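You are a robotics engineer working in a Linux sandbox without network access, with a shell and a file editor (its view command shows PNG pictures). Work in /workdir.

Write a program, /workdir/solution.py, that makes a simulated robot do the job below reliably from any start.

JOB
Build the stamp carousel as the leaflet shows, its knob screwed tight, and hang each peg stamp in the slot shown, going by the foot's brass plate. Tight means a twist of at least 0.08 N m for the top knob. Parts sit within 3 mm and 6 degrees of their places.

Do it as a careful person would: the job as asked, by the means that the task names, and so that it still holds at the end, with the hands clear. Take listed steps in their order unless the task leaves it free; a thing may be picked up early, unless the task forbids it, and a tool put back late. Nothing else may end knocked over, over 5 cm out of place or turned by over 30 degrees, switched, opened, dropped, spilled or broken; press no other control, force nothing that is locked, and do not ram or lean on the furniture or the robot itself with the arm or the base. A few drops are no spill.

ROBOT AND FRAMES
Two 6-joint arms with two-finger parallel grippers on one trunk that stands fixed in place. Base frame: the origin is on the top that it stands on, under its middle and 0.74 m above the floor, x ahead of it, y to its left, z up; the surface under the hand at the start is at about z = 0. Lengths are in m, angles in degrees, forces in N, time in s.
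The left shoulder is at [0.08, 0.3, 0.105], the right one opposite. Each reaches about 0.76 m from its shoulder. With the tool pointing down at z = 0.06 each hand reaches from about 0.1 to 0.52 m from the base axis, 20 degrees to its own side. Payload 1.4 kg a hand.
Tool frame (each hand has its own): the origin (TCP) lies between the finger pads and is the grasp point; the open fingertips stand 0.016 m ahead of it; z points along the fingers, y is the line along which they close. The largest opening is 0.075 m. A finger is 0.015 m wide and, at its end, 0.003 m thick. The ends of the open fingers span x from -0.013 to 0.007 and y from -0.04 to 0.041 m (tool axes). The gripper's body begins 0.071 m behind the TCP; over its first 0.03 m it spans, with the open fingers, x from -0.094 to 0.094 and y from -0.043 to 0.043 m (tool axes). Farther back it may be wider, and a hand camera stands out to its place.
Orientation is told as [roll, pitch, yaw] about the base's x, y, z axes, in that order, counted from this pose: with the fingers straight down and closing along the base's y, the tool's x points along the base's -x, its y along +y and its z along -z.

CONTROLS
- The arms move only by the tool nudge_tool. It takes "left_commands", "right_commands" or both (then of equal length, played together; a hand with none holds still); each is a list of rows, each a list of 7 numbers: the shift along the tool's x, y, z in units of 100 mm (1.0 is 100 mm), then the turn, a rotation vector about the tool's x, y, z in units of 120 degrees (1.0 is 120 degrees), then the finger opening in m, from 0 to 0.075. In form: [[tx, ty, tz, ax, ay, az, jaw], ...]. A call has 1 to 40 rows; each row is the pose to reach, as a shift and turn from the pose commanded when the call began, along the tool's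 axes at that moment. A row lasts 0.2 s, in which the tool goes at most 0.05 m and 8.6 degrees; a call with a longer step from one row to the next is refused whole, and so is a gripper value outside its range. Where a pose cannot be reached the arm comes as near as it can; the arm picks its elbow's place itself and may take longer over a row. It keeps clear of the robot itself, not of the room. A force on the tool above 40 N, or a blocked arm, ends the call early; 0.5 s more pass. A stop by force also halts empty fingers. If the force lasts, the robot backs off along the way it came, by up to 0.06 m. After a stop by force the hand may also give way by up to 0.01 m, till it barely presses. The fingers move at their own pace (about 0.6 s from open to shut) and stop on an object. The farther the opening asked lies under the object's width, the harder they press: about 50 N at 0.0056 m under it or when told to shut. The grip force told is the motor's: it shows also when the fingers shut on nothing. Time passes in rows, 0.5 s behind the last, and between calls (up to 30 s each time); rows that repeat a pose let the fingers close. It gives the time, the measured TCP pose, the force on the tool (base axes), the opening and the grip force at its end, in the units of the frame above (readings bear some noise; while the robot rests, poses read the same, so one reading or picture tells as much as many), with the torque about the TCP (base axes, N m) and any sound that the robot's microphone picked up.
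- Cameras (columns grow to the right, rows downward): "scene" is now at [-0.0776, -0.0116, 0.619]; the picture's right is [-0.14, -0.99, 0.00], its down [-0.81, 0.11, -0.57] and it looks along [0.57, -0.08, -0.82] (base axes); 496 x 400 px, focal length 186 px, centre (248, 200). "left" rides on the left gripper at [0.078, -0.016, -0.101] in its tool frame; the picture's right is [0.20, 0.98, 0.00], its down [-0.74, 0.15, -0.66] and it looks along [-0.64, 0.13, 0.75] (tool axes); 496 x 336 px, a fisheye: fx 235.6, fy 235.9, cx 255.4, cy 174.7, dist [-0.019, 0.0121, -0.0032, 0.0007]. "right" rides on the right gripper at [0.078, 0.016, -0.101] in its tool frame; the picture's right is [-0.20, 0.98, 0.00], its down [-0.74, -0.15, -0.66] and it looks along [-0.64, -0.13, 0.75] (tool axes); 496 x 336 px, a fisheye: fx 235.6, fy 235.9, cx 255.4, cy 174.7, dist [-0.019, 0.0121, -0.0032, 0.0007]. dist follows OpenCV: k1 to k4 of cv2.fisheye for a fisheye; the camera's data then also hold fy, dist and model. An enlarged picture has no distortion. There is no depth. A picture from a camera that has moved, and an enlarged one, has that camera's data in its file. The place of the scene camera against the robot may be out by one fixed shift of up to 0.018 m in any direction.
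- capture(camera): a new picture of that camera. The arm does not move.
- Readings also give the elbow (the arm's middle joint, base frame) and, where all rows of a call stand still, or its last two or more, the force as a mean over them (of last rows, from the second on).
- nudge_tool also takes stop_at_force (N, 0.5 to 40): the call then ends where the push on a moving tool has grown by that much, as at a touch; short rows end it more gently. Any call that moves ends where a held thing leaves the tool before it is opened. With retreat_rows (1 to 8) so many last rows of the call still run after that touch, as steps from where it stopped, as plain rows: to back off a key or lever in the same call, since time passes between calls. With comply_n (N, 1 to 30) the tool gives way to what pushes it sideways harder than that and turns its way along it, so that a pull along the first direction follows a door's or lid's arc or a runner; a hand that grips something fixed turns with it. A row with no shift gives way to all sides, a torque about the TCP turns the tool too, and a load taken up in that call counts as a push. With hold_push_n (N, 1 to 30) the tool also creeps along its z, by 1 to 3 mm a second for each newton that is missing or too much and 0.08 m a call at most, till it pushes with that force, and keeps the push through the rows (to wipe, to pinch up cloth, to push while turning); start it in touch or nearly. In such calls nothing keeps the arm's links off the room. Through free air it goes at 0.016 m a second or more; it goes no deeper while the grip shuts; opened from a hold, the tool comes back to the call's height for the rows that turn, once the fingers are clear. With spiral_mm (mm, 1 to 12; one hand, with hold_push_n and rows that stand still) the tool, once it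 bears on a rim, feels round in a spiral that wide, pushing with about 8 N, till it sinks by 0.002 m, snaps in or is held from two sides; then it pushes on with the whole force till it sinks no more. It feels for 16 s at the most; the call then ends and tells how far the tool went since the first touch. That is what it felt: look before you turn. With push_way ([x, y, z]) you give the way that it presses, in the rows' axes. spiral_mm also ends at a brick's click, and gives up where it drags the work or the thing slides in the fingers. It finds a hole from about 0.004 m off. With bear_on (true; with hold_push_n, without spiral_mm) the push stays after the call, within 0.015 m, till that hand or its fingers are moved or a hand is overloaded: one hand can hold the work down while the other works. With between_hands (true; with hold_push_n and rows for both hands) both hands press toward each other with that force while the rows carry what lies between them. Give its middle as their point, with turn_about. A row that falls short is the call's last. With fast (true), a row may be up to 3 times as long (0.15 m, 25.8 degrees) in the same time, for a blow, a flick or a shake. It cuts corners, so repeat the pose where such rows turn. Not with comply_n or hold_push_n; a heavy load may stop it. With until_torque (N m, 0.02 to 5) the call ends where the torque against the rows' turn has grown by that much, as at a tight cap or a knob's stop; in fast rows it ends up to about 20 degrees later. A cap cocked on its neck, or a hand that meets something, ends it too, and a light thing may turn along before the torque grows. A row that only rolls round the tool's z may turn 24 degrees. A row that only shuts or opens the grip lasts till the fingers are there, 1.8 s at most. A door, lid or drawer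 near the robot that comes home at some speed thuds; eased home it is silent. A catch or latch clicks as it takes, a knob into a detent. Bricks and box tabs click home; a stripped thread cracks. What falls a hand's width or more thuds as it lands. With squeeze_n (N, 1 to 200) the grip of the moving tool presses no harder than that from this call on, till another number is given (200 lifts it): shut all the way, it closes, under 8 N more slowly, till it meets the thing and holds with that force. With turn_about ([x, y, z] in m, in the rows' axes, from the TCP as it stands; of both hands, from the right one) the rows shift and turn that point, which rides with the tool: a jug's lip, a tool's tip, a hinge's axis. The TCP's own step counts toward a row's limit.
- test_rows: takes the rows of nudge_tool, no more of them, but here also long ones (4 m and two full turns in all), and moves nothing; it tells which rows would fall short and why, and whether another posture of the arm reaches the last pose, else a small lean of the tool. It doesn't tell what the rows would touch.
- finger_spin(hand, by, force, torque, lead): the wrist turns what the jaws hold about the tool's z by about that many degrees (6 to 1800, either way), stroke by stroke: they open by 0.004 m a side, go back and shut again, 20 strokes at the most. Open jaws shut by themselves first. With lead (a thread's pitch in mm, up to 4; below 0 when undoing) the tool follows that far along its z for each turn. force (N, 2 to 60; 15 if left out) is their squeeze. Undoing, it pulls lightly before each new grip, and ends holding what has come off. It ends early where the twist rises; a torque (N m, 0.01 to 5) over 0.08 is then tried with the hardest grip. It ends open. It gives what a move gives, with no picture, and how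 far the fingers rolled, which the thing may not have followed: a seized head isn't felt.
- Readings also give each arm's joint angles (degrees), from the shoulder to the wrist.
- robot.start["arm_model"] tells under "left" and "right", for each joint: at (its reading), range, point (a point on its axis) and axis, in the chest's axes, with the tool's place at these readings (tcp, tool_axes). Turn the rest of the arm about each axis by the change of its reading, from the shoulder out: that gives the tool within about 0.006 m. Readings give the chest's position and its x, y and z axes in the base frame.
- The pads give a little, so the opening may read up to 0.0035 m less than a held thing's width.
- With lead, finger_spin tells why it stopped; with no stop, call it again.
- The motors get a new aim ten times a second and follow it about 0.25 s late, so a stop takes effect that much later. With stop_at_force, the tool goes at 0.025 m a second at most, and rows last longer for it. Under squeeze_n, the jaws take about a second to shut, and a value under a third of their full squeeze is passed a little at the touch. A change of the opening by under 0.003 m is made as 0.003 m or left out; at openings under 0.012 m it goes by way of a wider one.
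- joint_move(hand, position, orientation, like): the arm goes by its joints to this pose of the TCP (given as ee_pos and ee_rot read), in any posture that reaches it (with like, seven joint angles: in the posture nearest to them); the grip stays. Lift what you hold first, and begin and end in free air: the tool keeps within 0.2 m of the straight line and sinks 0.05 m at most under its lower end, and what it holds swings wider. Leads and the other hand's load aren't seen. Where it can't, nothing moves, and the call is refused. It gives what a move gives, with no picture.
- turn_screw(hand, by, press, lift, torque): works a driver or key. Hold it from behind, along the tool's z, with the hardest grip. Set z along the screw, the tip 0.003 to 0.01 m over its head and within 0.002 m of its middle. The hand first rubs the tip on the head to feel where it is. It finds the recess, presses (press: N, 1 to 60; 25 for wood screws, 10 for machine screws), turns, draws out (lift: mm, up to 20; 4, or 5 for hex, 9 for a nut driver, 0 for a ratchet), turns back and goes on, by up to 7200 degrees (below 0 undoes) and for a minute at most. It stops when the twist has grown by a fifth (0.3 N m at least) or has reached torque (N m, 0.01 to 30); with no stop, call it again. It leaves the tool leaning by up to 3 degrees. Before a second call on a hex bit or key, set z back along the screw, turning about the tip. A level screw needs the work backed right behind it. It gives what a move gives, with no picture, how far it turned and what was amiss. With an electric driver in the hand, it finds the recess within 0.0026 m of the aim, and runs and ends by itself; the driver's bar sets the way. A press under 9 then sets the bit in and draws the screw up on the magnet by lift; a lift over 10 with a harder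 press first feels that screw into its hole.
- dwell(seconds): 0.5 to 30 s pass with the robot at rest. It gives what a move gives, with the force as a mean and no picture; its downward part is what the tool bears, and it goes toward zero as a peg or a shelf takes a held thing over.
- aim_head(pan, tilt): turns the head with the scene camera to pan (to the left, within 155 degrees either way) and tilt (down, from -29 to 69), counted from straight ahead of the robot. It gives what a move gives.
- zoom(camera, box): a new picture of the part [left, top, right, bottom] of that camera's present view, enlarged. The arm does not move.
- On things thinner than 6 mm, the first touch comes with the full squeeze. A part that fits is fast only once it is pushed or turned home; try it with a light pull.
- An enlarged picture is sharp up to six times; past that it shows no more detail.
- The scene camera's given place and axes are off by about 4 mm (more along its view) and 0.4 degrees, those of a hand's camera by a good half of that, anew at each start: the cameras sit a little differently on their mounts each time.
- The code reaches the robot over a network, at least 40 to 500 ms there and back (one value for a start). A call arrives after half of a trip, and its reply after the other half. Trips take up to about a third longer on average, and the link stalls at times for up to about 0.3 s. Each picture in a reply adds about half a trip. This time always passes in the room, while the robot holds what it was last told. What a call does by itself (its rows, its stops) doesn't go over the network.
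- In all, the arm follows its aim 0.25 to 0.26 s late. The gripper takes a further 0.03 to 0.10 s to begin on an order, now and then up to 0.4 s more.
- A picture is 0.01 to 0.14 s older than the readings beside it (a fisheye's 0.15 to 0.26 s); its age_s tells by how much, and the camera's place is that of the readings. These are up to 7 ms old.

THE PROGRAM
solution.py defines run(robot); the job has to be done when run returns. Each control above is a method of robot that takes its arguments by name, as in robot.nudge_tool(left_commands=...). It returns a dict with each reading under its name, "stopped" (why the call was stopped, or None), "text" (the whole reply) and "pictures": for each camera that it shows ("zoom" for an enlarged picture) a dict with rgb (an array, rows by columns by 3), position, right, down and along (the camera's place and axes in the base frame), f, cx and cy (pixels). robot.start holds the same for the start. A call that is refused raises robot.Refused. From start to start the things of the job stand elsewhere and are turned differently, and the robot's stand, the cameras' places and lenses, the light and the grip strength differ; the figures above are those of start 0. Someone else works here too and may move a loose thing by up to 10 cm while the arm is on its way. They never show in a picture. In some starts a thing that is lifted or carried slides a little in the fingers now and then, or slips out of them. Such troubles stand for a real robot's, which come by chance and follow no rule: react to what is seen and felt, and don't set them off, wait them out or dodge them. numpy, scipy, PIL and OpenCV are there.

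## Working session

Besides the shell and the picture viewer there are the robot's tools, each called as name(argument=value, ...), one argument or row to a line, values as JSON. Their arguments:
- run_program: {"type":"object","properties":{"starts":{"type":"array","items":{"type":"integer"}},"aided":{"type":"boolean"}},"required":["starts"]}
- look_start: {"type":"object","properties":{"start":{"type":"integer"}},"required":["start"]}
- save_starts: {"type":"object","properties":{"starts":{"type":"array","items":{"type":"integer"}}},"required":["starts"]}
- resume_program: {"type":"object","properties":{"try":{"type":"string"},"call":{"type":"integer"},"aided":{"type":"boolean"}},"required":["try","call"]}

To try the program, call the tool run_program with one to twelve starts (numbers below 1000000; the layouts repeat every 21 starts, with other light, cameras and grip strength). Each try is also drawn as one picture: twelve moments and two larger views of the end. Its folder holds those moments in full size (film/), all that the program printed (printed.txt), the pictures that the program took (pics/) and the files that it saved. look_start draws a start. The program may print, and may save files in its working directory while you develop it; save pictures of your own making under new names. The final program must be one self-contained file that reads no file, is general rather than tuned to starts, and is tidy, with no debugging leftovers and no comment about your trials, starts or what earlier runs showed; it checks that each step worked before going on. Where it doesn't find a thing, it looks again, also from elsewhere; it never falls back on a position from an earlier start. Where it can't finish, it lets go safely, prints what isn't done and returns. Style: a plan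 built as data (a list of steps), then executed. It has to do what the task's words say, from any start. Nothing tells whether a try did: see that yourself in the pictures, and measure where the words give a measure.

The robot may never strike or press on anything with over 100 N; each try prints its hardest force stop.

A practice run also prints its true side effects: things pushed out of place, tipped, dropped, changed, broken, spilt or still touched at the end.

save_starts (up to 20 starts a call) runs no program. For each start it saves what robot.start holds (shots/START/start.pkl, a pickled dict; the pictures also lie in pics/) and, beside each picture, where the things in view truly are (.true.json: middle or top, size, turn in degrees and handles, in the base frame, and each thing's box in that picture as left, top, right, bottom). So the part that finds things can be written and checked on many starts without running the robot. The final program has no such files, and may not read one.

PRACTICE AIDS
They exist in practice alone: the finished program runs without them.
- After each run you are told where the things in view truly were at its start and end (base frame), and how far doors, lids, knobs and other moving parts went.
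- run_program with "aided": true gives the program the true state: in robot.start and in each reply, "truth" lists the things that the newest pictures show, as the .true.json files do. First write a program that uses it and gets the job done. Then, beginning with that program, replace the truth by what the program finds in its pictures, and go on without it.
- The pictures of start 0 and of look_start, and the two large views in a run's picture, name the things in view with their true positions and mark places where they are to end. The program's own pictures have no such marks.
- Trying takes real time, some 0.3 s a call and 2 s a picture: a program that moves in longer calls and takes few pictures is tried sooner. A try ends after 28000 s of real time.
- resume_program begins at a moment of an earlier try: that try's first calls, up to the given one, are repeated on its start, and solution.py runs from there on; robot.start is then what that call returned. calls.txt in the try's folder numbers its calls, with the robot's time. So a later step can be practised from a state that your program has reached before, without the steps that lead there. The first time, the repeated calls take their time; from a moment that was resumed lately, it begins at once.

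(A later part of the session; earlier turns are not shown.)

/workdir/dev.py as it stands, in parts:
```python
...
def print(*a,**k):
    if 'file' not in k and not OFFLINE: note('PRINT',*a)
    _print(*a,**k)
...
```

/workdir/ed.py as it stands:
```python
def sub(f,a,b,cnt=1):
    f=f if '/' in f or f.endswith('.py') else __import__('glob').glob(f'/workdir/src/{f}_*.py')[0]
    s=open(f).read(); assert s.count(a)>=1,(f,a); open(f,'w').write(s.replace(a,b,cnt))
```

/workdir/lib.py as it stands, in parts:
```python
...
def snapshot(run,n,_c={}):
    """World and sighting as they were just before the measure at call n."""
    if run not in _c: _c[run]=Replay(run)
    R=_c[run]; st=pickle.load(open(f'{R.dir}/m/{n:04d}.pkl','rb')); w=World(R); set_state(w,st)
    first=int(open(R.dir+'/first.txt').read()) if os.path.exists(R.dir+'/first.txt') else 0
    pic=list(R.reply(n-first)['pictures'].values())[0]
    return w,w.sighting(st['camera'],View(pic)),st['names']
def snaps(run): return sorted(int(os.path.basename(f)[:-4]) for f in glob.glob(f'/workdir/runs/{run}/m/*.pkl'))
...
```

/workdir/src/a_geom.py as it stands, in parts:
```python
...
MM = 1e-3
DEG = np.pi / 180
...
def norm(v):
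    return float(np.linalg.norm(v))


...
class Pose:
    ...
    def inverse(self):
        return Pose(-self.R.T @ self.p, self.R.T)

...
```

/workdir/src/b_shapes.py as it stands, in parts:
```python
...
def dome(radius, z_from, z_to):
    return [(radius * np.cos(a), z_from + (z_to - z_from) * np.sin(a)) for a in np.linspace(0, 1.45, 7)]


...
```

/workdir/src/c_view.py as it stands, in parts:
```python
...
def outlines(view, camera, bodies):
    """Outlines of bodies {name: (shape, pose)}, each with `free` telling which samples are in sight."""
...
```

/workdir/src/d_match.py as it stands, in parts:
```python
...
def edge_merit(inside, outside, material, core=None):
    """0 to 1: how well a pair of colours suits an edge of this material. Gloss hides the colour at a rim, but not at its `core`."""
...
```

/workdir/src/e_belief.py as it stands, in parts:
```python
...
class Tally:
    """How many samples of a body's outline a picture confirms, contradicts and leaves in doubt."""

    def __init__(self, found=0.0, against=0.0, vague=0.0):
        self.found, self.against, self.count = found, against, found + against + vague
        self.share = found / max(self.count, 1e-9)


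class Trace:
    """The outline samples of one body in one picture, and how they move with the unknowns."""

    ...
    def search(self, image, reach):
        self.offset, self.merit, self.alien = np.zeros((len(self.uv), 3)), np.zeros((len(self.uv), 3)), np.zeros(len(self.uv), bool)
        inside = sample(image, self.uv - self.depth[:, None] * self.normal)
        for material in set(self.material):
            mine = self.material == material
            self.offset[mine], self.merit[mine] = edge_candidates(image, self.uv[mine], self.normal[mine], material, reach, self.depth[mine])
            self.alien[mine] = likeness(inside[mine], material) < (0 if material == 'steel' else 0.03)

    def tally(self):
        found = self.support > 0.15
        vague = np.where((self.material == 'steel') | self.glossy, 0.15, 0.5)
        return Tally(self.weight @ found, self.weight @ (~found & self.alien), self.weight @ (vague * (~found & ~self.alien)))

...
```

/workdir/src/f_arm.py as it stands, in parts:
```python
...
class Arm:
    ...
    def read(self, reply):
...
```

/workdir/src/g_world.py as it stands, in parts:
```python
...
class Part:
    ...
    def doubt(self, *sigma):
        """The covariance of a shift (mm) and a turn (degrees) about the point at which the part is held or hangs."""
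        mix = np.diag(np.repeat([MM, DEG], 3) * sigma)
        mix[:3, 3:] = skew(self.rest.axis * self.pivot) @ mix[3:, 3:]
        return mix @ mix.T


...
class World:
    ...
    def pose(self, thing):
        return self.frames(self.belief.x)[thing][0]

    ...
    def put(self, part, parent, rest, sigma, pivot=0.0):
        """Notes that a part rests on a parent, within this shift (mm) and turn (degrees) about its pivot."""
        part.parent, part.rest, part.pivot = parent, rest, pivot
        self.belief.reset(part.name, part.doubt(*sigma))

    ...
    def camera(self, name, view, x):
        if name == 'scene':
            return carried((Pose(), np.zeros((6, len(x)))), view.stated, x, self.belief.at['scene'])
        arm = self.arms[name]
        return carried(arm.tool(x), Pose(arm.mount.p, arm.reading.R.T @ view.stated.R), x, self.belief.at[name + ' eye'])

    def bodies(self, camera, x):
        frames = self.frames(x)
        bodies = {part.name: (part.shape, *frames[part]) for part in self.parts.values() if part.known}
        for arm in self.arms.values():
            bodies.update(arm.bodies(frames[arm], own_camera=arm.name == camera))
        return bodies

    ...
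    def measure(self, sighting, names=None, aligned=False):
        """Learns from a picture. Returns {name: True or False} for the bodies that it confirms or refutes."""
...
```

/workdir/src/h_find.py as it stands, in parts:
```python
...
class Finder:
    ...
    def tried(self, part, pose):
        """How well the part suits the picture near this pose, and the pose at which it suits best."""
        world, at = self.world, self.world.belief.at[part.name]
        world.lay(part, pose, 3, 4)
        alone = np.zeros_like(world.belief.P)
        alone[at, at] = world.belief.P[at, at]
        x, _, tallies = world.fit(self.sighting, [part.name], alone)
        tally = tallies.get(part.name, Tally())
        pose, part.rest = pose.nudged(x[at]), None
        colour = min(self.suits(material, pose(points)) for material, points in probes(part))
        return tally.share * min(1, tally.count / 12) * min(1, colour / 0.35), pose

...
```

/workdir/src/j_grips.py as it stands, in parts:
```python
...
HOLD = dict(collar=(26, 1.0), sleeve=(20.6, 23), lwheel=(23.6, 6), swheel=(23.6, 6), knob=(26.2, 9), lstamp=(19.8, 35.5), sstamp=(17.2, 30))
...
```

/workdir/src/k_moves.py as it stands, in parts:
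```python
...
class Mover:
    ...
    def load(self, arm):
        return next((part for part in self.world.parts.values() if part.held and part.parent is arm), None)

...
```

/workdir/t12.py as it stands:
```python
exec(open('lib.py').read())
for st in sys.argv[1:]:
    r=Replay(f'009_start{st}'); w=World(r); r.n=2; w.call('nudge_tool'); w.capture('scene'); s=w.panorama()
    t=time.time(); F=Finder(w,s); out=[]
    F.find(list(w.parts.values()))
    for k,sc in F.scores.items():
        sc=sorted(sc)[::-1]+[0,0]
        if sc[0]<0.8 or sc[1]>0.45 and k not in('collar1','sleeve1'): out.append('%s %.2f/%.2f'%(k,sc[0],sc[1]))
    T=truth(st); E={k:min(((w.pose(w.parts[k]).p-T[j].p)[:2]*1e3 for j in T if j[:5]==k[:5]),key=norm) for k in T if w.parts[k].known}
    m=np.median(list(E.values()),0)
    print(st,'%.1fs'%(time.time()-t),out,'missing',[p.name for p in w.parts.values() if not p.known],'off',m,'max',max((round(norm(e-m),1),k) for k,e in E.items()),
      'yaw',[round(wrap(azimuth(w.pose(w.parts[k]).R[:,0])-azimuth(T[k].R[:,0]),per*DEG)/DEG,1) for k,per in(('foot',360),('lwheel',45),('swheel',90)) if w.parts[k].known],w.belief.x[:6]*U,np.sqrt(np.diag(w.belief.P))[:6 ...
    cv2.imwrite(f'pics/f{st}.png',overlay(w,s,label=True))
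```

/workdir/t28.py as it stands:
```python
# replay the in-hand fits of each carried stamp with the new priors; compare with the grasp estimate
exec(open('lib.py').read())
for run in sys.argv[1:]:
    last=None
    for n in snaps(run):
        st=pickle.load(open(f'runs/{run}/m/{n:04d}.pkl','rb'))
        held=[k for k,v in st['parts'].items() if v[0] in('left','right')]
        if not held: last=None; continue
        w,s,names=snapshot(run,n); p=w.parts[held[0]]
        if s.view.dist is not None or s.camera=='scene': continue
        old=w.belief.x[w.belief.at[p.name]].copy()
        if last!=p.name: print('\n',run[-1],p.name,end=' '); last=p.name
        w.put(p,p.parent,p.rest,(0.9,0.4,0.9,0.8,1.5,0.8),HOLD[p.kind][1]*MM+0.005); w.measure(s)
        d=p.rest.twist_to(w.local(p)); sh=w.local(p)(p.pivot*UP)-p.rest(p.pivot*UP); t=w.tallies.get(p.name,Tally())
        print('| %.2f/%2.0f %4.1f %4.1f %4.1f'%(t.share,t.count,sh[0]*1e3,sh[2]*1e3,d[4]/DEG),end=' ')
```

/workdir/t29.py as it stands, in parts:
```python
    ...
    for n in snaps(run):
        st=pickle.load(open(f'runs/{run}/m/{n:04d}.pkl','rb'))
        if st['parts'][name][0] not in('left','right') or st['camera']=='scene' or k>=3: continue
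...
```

View /workdir/v.png

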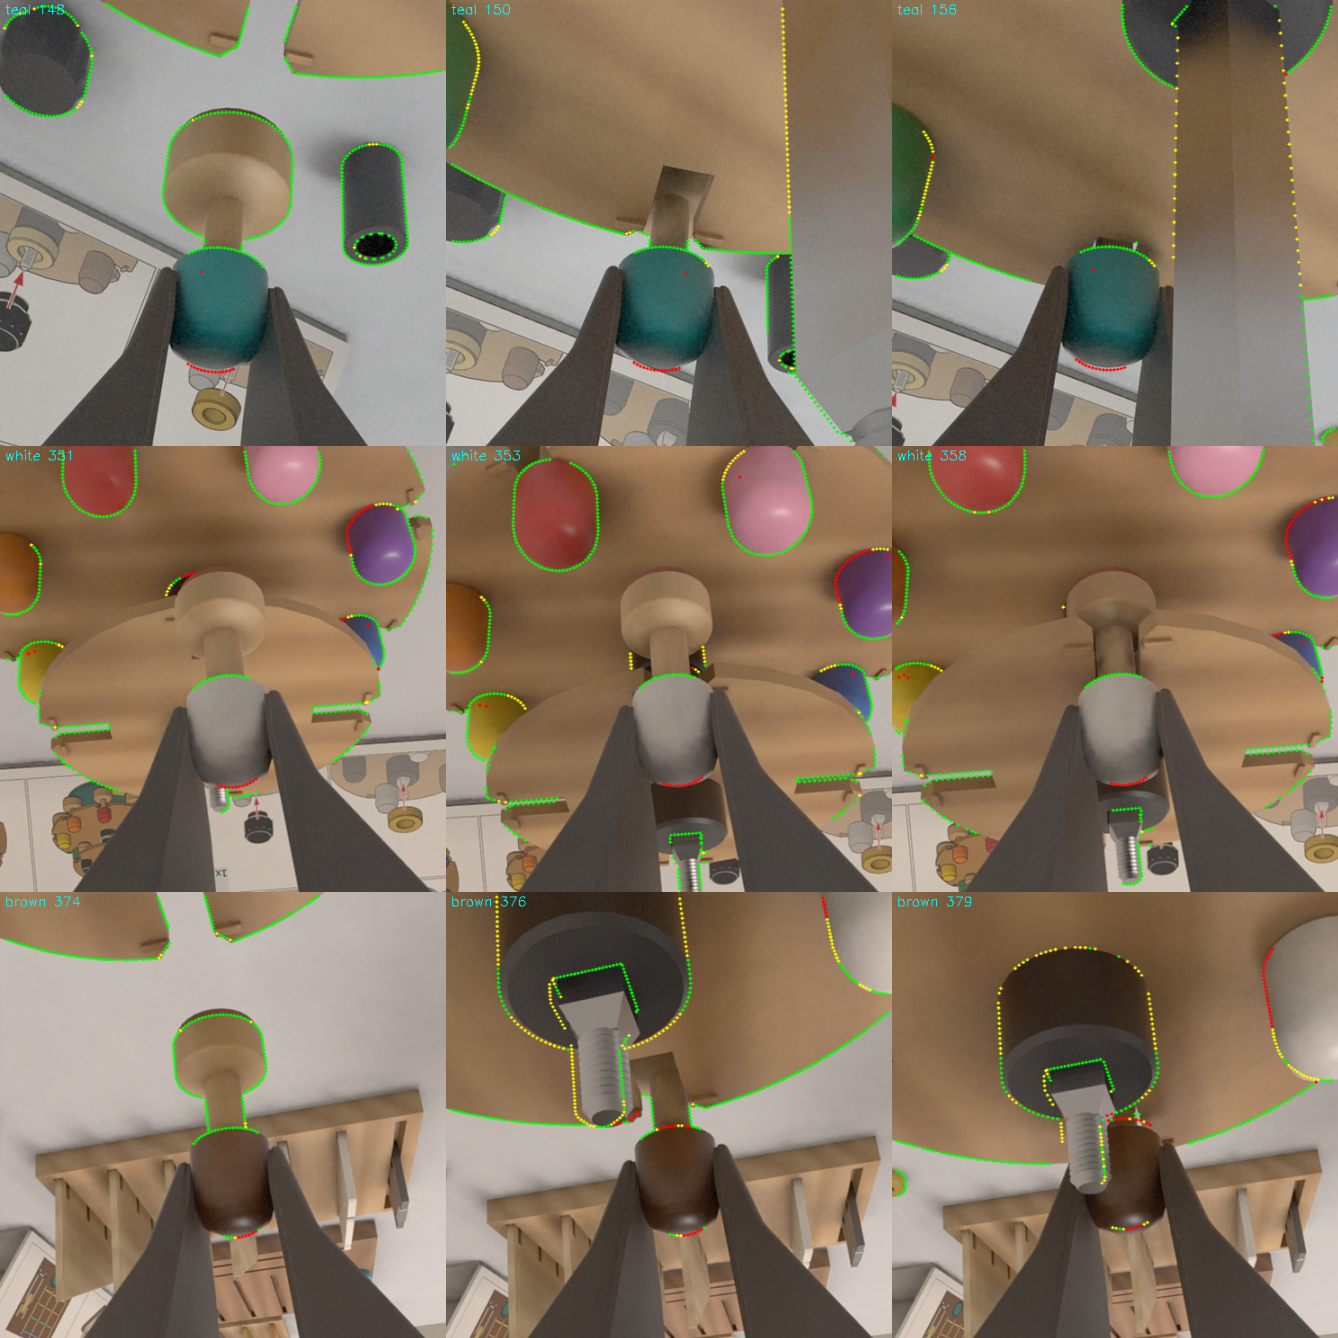

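```bash
cd /workdir && cat > t30.py <<'EOF'
# support function of the stamp heads by elevation of the normal
exec(open('lib.py').read())
from collections import defaultdict
res=defaultdict(list)
for run in sys.argv[1:]:
    for n in snaps(run):
        st=pickle.load(open(f'runs/{run}/m/{n:04d}.pkl','rb'))
        if st['camera']=='scene': continue
        w,s,names=snapshot(run,n)
        if s.view.dist is not None: continue
        for p in w.parts.values():
            if p.held: w.put(p,p.parent,p.rest,(0.9,0.4,0.9,0.8,1.5,0.8),HOLD[p.kind][1]*MM+0.005)
        w.measure(s); x=w.belief.x; cam,cs=w.camera(s.camera,s.view,x); B=w.bodies(s.camera,x); seen=outlines(s.view,cam,{k:b[:2] for k,b in B.items()})
        for o in seen:
            if o.name not in w.parts or o.piece.crown>1 or o.free.sum()<5 or o.distance>0.2 or w.tallies.get(o.name,Tally()).share<0.6 or w.tallies[o.name].count<45: continue
            p=w.parts[o.name]; t=Trace(s.view,o.name,[o],cam,cs,*B[o.name][1:]); t.search(s.image,9)
            X=o.X[o.free]; L=o.pose.inverse()(X); N=np.c_[t.normal,-np.sum(t.normal*X[:,:2],1)/X[:,2]]; N=(N/np.linalg.norm(N,axis=1,keepdims=True))@o.pose.R
            for l,nn,off,m,xx in zip(L,N,t.offset[:,0],t.merit[:,0],X):
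                if m>0.1: res[p.kind,int(round(np.arcsin(nn[2])/DEG/8))*8].append((off*norm(xx)/s.view.f[0]*1e3,l@nn*1e3,np.arcsin(nn[2])))
pickle.dump(dict(res),open('sup.pkl','wb'))
for k,v in sorted(res.items()):
    v=np.array(v)
    if len(v)>20: print(k,len(v),np.percentile(v[:,0],[16,50,84]))
EOF
python3 t30.py 015_start0 015_start2 015_start3 017_start0
```

```text
('lstamp', -64) 41 [-0.19 -0.08  0.06]
('lstamp', -56) 278 [-0.15 -0.02  0.04]
('lstamp', -48) 924 [-0.17  0.01  0.09]
('lstamp', -40) 638 [-0.13  0.03  0.15]
('lstamp', -32) 490 [-0.01  0.1   0.19]
('lstamp', -24) 213 [-0.02  0.05  0.15]
('lstamp', -16) 225 [-0.02  0.03  0.11]
('lstamp', -8) 204 [-0.08  0.01  0.1 ]
('lstamp', 0) 1593 [-0.06  0.02  0.11]
('lstamp', 8) 425 [-0.06  0.05  0.15]
('lstamp', 16) 206 [-0.22 -0.1   0.01]
('lstamp', 24) 501 [-0.16 -0.03  0.12]
('lstamp', 32) 184 [0.02 0.15 0.27]
('lstamp', 40) 474 [0.07 0.26 0.38]
('lstamp', 48) 401 [-0.14  0.09  0.22]
('lstamp', 56) 623 [-0.62 -0.26 -0.01]
('lstamp', 64) 205 [-0.71 -0.58 -0.4 ]
('sstamp', -56) 116 [-0.17 -0.06  0.01]
('sstamp', -48) 82 [-0.14 -0.03  0.02]
('sstamp', -40) 63 [-0.02  0.05  0.12]
('sstamp', -32) 70 [0.07 0.17 0.22]
('sstamp', -24) 30 [0.05 0.16 0.49]
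('sstamp', -16) 29 [-0.21  0.05  0.5 ]
('sstamp', -8) 22 [-0.16  0.01  1.09]
('sstamp', 0) 342 [-0.13 -0.    0.08]
('sstamp', 8) 85 [-0.    0.09  0.16]
('sstamp', 16) 26 [-0.04 -0.01  0.05]
('sstamp', 24) 80 [-0.03  0.06  0.15]
('sstamp', 32) 33 [0.14 0.3  0.43]
('sstamp', 40) 91 [0.2  0.42 0.57]
('sstamp', 48) 101 [0.05 0.18 0.37]
('sstamp', 56) 54 [-0.04  0.03  0.11]
('sstamp', 64) 61 [-0.34 -0.05  0.04]
```

```bash
cd /workdir && python3 - <<'EOF'
from ed import sub
sub('b','''def dome(radius, z_from, z_to):
    return [(radius * np.cos(a), z_from + (z_to - z_from) * np.sin(a)) for a in np.linspace(0, 1.45, 7)]


''','')
sub('b',"""[(d['r'] - 0.7, d['z3']), (d['r'], d['z3'] + 1)] + dome(d['r'], d['z4'], d['z5']), crown=d['z4'] + 2)]""",
"""[(d['r'] - 0.7, d['z3']), (d['r'], d['z3'] + 0.9), (d['r'], d['z4']),
                            (0.83 * d['r'], d['z5'] - 1.8), (0.45 * d['r'], d['z5'])], crown=d['z4'] + 2)]""")
sub('b','z4=45.6, z5=54','z4=46.3, z5=52.4'); sub('b','z4=39.5, z5=47.5','z4=40.6, z5=46.6')
sub('d','def edge_merit(inside, outside, material, core=None):','def edge_merit(inside, outside, material, core=None, least=0.03):')
sub('d','(0.03 + 0.97 * suits)','(least + (1 - least) * suits)')
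sub('d','/ 2, material, core)\n','/ 2, material, core,\n                       0.25 if reach <= 6 else 0.03)\n')
sub('c','''            hidden[hit] |= nearer | robot | within | (material[hit] == other.piece.material)
''','''            hidden[hit] |= nearer | robot | within
            faint[hit] |= material[hit] == other.piece.material
''')
sub('c','    hidden = np.zeros(len(uv), bool)\n','    hidden, faint = np.zeros((2, len(uv)), bool)\n')
sub('c','''    for k, outline in enumerate(found):
''','''    for k, outline in enumerate(found):
        outline.faint = faint[owner == k]
''')
sub('c','each with `free` telling which samples are in sight.','telling which samples are `free` to see, and which `faint` against their like.')
sub('e','''        self.uv, self.normal, X, self.glossy = (np.concatenate([getattr(o, key)[o.free] for o in pieces]) for key in ('uv', 'normal', 'X', 'glossy'))
''','''        self.uv, self.normal, X, self.glossy, self.faint = (
            np.concatenate([getattr(o, key)[o.free] for o in pieces]) for key in ('uv', 'normal', 'X', 'glossy', 'faint'))
''')
sub('e','''        vague = np.where((self.material == 'steel') | self.glossy, 0.15, 0.5)
''','''        vague = np.where(self.faint, 0, np.where((self.material == 'steel') | self.glossy, 0.15, 0.5))
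''')
sub('e','Tally(self.weight @ found, ','Tally(self.weight @ (found & ~self.faint), ')
EOF
python3 t30.py 015_start0 015_start2 015_start3 017_start0 | awk '$2+0>=8'; python3 t28.py 015_start0 015_start3 | grep -v "collar\|sleeve\|wheel" | cut -c1-130
```

```text
('lstamp', 8) 175 [-0.08 -0.    0.08]
('lstamp', 16) 243 [-0.05  0.02  0.11]
('lstamp', 24) 799 [0.03 0.13 0.21]
('lstamp', 32) 183 [0.02 0.09 0.19]
('lstamp', 40) 265 [-0.03  0.06  0.16]
('lstamp', 48) 432 [-0.19  0.01  0.13]
('lstamp', 56) 589 [-0.49 -0.13  0.06]
('lstamp', 64) 361 [-1.5  -0.27  0.06]
('sstamp', 8) 34 [-0.14 -0.02  0.06]
('sstamp', 16) 251 [-0.11  0.    0.1 ]
('sstamp', 24) 39 [-0.17 -0.03  0.04]
('sstamp', 32) 48 [-0.17 -0.03  0.05]
('sstamp', 40) 81 [-0.28 -0.07  0.06]
('sstamp', 48) 157 [-0.45 -0.22 -0.01]
('sstamp', 56) 98 [-0.19 -0.14 -0.02]
('sstamp', 64) 75 [-0.29 -0.04  0.12]

 0 green | 1.00/75  0.4 -0.5  0.2 | 0.99/58  0.3 -0.3  0.2 | 0.98/33  0.0 -0.3  0.6 
 0 teal | 0.92/98 -0.1 -1.4  0.2 | 0.75/30 -0.4 -0.8  0.3 | 0.95/27 -0.5 -0.5  0.8 
 0 blue | 0.98/63  0.4 -0.8  0.3 | 1.00/97 -0.0 -0.2  0.5 | 1.00/65  0.2 -0.7  0.3 
 0 red | 0.84/68  0.2 -2.0  0.2 | 0.91/99 -0.3 -1.1  0.4 | 0.86/70  0.1 -1.8 -0.0 
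 0 orange | 0.99/96  0.8 -0.5  0.4 | 0.99/30  0.3 -0.4  0.4 | 1.00/26  0.4 -0.1  1.2 
 0 yellow | 1.00/97  0.5 -0.7  0.6 | 0.97/32  0.2 -0.3  0.5 | 0.96/24  0.3 -0.2  0.4 
 0 purple | 0.95/64  0.2 -0.4  0.6 | 1.00/97  0.0 -0.1  0.6 | 0.94/63  0.2 -0.7  0.4 
 0 pink | 0.97/66  0.2 -0.2  0.3 | 0.99/96 -0.1  0.2  0.3 | 0.98/60  0.2 -0.7  0.1 
 0 white | 0.58/21  0.3 -1.6 -0.1 | 0.94/21 -0.4 -0.9  0.2 | 0.51/21  0.3 -2.1 -0.2 
 0 brown | 0.99/77 -0.7 -0.6  0.1 | 0.95/31 -1.1 -0.7  0.2 | 0.31/15  0.0  0.0  0.0 | 0.36/ 9  0.0  0.0  0.0 | 0.96/72 -0.8 -0.8  
 0 black | 0.90/18 -0.1 -1.4  0.1 | 0.92/18 -0.4 -0.7  0.3 | 0.85/14 -0.3 -0.7  0.5 
 0 grey | 0.98/73 -0.0 -1.5  0.0 | 0.98/30 -0.6 -0.2 -0.1 | 1.00/13 -0.6 -0.4  0.3 
 3 purple | 1.00/75  0.1 -0.3  0.1 | 1.00/47  0.2 -0.2  0.0 | 1.00/31  0.1 -0.0  1.0 
 3 green | 0.93/100  1.0 -1.4  0.6 | 0.89/38  0.4 -0.7  0.6 | 0.99/29  0.1 -0.3  0.6 
 3 teal | 0.92/98  0.2 -1.3 -0.0 | 0.71/30 -0.2 -0.6  0.1 | 0.77/23 -0.4 -0.3  0.6 
 3 orange | 0.98/95  0.6 -0.8  0.2 | 0.96/36  0.2 -0.6  0.1 | 0.94/28  0.0 -0.4  0.4 
 3 blue | 0.99/68  0.4 -0.9  0.2 | 1.00/98 -0.1 -0.2  0.4 | 0.98/65  0.1 -0.6  0.3 
 3 red | 0.88/62 -0.4 -2.8 -0.1 | 0.94/97 -0.8 -2.4  0.2 | 0.84/73 -0.5 -2.9 -0.1 
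 3 pink | 0.96/69 -0.1 -0.8  0.3 | 0.98/99 -0.1 -0.5  0.2 | 0.91/62  0.0 -1.0  0.0 
 3 yellow | 0.97/105 -0.0 -0.5  0.2 | 0.94/36 -0.4 -0.4  0.4 | 0.93/29 -0.1 -0.3  1.8 
 3 white | 0.59/22  0.1 -0.6 -0.1 | 0.97/20 -0.1  0.1  0.1 | 0.63/19  0.6 -1.8 -0.6 
 3 brown | 0.98/78  0.3 -0.2  0.2 | 0.86/31  0.0 -0.2 -0.1 | 0.68/17  0.1  0.1  0.2 | 0.77/17 -0.1  0.1  0.9 | 0.94/75  0.1 -0.2  
 3 black | 0.87/17  0.2 -1.0  0.3 | 0.90/14  0.0 -0.4  0.1 | 0.37/ 7  0.0  0.0  0.0 
```

```bash
cd /workdir && python3 - <<'EOF'
from ed import sub
sub('c','''            hidden[hit] |= nearer | robot | within
            faint[hit] |= material[hit] == other.piece.material
''','''            hidden[hit] |= nearer | robot | within | (material[hit] == other.piece.material)
''')
sub('c','    hidden, faint = np.zeros((2, len(uv)), bool)\n','    hidden = np.zeros(len(uv), bool)\n')
sub('c','''        outline.faint = faint[owner == k]
''','')
sub('c','telling which samples are `free` to see, and which `faint` against their like.','each with `free` telling which samples are in sight.')
sub('e','''self.glossy, self.faint = (
            np.concatenate([getattr(o, key)[o.free] for o in pieces]) for key in ('uv', 'normal', 'X', 'glossy', 'faint'))
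''','''self.glossy = (np.concatenate([getattr(o, key)[o.free] for o in pieces]) for key in ('uv', 'normal', 'X', 'glossy'))
''')
sub('e',"np.where(self.faint, 0, np.where((self.material == 'steel') | self.glossy, 0.15, 0.5))","np.where((self.material == 'steel') | self.glossy, 0.15, 0.5)")
sub('e','Tally(self.weight @ (found & ~self.faint), ','Tally(self.weight @ found, ')
sub('e',"< (0 if material == 'steel' else 0.03)\n","< (0 if material == 'steel' else 0.03)\n        self.alien &= ~self.glossy\n")
sub('b','z4=46.3, z5=52.4','z4=46.5, z5=52.2'); sub('b','z4=40.6, z5=46.6','z4=40.6, z5=46.4')
EOF
python3 t28.py 015_start0 015_start3 | grep -v "collar\|sleeve\|wheel" | cut -c1-130; python3 t12.py 0 3 12 19 | cut -c1-200
```

```text
 0 green | 0.99/70  0.4 -0.6  0.2 | 0.99/57  0.3 -0.3  0.2 | 0.95/31  0.0 -0.2 -0.1 
 0 teal | 0.99/98 -0.4 -1.0  0.3 | 0.94/26 -0.5 -0.6  0.4 | 0.97/27 -0.4 -0.6  0.7 
 0 blue | 1.00/64 -0.0 -0.2  0.6 | 1.00/98  0.0 -0.2  0.4 | 1.00/65  0.0 -0.4  0.3 
 0 red | 1.00/67 -0.3 -1.1  0.3 | 1.00/101 -0.4 -0.8  0.3 | 0.99/70 -0.3 -1.0  0.2 
 0 orange | 0.99/98  0.7 -0.3  0.4 | 1.00/31  0.2 -0.3  0.5 | 1.00/25  0.4 -0.1  0.8 
 0 yellow | 1.00/99  0.5 -0.6  0.6 | 0.98/33  0.1 -0.3  0.5 | 1.00/26  0.3 -0.3  0.0 
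 0 purple | 0.99/65  0.1 -0.4  0.5 | 1.00/98  0.0 -0.0  0.6 | 0.99/68  0.1 -0.5  0.5 
 0 pink | 0.99/69  0.2 -0.3  0.2 | 1.00/97 -0.0  0.0  0.3 | 1.00/67  0.1 -0.4  0.2 
 0 white | 0.91/13 -0.3 -0.3  1.4 | 0.90/13 -0.5 -0.4  1.5 | 0.90/13 -0.4 -0.4  1.6 
 0 brown | 0.98/78 -0.6 -1.1  0.2 | 0.91/29 -1.0 -0.9  0.3 | 0.20/10  0.0  0.0  0.0 | 0.45/10  0.0  0.0  0.0 | 0.96/72 -0.8 -1.1  
 0 black | 1.00/19 -0.5 -0.4  1.3 | 1.00/17 -0.4 -0.4  1.6 | 0.99/14 -0.3 -0.3  2.3 
 0 grey | 0.99/75 -0.3 -0.8 -0.0 | 0.98/28 -0.5 -0.4 -0.0 | 1.00/14 -0.6 -0.4  0.3 
 3 purple | 1.00/75  0.2 -0.3  0.1 | 1.00/47  0.3 -0.2 -0.1 | 0.99/32  0.2 -0.3  0.7 
 3 green | 0.98/100  0.9 -1.3  0.6 | 0.96/34  0.3 -0.4  0.7 | 0.95/29  0.1 -0.5  0.3 
 3 teal | 0.99/96  0.1 -1.1  0.1 | 0.98/29 -0.4 -0.4  0.2 | 0.97/20 -0.3 -0.4  0.2 
 3 orange | 0.98/97  0.5 -0.7  0.4 | 0.96/36 -0.0 -0.4  0.4 | 0.97/28  0.1 -0.4 -0.1 
 3 blue | 1.00/66  0.0 -0.4  0.5 | 1.00/99 -0.1 -0.3  0.3 | 0.98/66 -0.0 -0.5  0.4 
 3 red | 0.98/59 -1.0 -1.9  0.0 | 0.98/94 -1.3 -1.5  0.4 | 0.96/65 -1.0 -1.9  0.0 
 3 pink | 0.99/71 -0.0 -0.8 -0.0 | 0.99/101 -0.1 -0.4  0.2 | 0.97/67 -0.1 -0.8 -0.0 
 3 yellow | 0.98/105  0.0 -0.6  0.2 | 0.96/38 -0.5 -0.4  0.4 | 0.93/22 -0.1 -0.3  1.8 
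 3 white | 0.92/14 -0.0 -0.1  2.2 | 0.92/14  0.1 -0.1  1.3 | 0.92/14 -0.0 -0.2  1.9 
 3 brown | 0.98/77  0.3 -0.4  0.3 | 0.92/29  0.1 -0.2  0.6 | 0.70/12  0.5  0.1 -1.5 | 0.67/11  0.2  0.2 -0.6 | 0.96/73 -0.0 -0.0  
 3 black | 1.00/15 -0.1 -0.4  0.1 | 0.94/10 -0.1 -0.2  0.5 | 0.86/ 6 -0.1 -0.3  0.3 
0 10.5s ['black 1.00/0.48', 'white 0.98/0.57', 'grey 0.98/0.66', 'sleeve2 1.00/0.52', 'knob 1.00/0.57'] missing [] off [4.2  2.63] max (3.1, 'lwheel') yaw [0.9, 0.2, 0.3] [  0.28  -0.01 -17.01   0.75 
3 10.6s ['brown 1.00/0.56', 'black 1.00/0.50', 'white 0.98/0.54', 'collar2 1.00/0.46', 'sleeve2 1.00/0.46', 'knob 1.00/0.48'] missing [] off [-5.32 -1.25] max (1.8, 'collar2') yaw [-0.4, 0.2, -0.1] [ 
12 10.7s ['black 0.99/0.51', 'grey 1.00/0.54', 'sleeve2 1.00/0.54', 'knob 0.98/0.57'] missing [] off [3.78 3.41] max (1.4, 'yellow') yaw [0.4, -0.4, -0.4] [ 0.05 -0.04 -8.55  0.16 -0.34 -0.  ] [9.13 9
19 10.0s ['black 1.00/0.55', 'white 0.97/0.81', 'grey 1.00/0.54', 'sleeve2 1.00/0.58', 'knob 1.00/0.60'] missing [] off [6.8  0.46] max (2.3, 'collar1') yaw [-0.1, 0.2, -0.1] [  0.03   0.11 -17.73   0
```

```bash
cd /workdir && python3 - <<'EOF'
from ed import sub
sub('e','''confirms, contradicts and leaves in doubt."""

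    def __init__(self, found=0.0, against=0.0, vague=0.0):
        self.found, self.against, self.count = found, against, found + against + vague
        self.share = found / max(self.count, 1e-9)
''','''confirms, contradicts and leaves in doubt.

    `share` is that of the samples with an edge, `likeness` that of those whose edge also has the right colour.
    """

    def __init__(self, found=0.0, against=0.0, vague=0.0, coloured=0.0):
        self.found, self.against, self.count = found, against, found + against + vague
        self.share, self.likeness = found / max(self.count, 1e-9), coloured / max(self.count, 1e-9)
''')
sub('e','''        return Tally(self.weight @ found, self.weight @ (~found & self.alien), self.weight @ (vague * (~found & ~self.alien)))''',
'''        coloured = found & (self.merit.max(1) > 0.3)
        return Tally(*(self.weight @ kind for kind in (found, ~found & self.alien, vague * (~found & ~self.alien), coloured)))''')
sub('h','return tally.share * min(1, tally.count / 12)','return tally.likeness * min(1, tally.count / 12)')
EOF
python3 t12.py 0 3 7 12 16 17 19 | cut -c1-150
```

```text
0 10.6s ['grey 0.98/0.47', 'sleeve2 1.00/0.46', 'knob 1.00/0.56'] missing [] off [4.22 2.59] max (3.1, 'lwheel') yaw [0.9, 0.2, 0.3] [  0.27   0.   -1
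3 10.6s ['sleeve2 1.00/0.46', 'knob 1.00/0.46'] missing [] off [-5.35 -1.26] max (1.7, 'collar2') yaw [-0.4, 0.2, -0.1] [  0.1    0.23 -15.09  -0.18  
7 10.9s ['black 1.00/0.49', 'knob 0.93/0.48'] missing [] off [1.17 6.24] max (2.1, 'sleeve2') yaw [0.6, 0.5, 0.6] [  0.24   0.23 -19.82  -0.25  -0.07 
12 10.3s ['grey 1.00/0.46', 'sleeve2 1.00/0.50', 'knob 0.84/0.54'] missing [] off [3.79 3.41] max (1.4, 'collar1') yaw [0.3, -0.4, -0.4] [ 0.04 -0.04 
16 10.2s ['grey 1.00/0.50', 'sleeve2 0.97/0.47', 'knob 0.88/0.51'] missing [] off [4.52 6.17] max (1.9, 'collar1') yaw [0.2, 0.4, 0.6] [ -0.08  -0.05 
17 11.1s ['knob 0.91/0.51'] missing [] off [ 2.04 -2.45] max (3.1, 'white') yaw [-0.8, -0.7, -0.3] [  0.06  -0.1  -11.87   0.43  -0.04  -0.03] [9.13 9
19 10.7s ['white 0.94/0.48', 'grey 1.00/0.47', 'sleeve2 1.00/0.52', 'knob 1.00/0.46'] missing [] off [6.79 0.47] max (2.3, 'collar1') yaw [-0.1, 0.2, 
```

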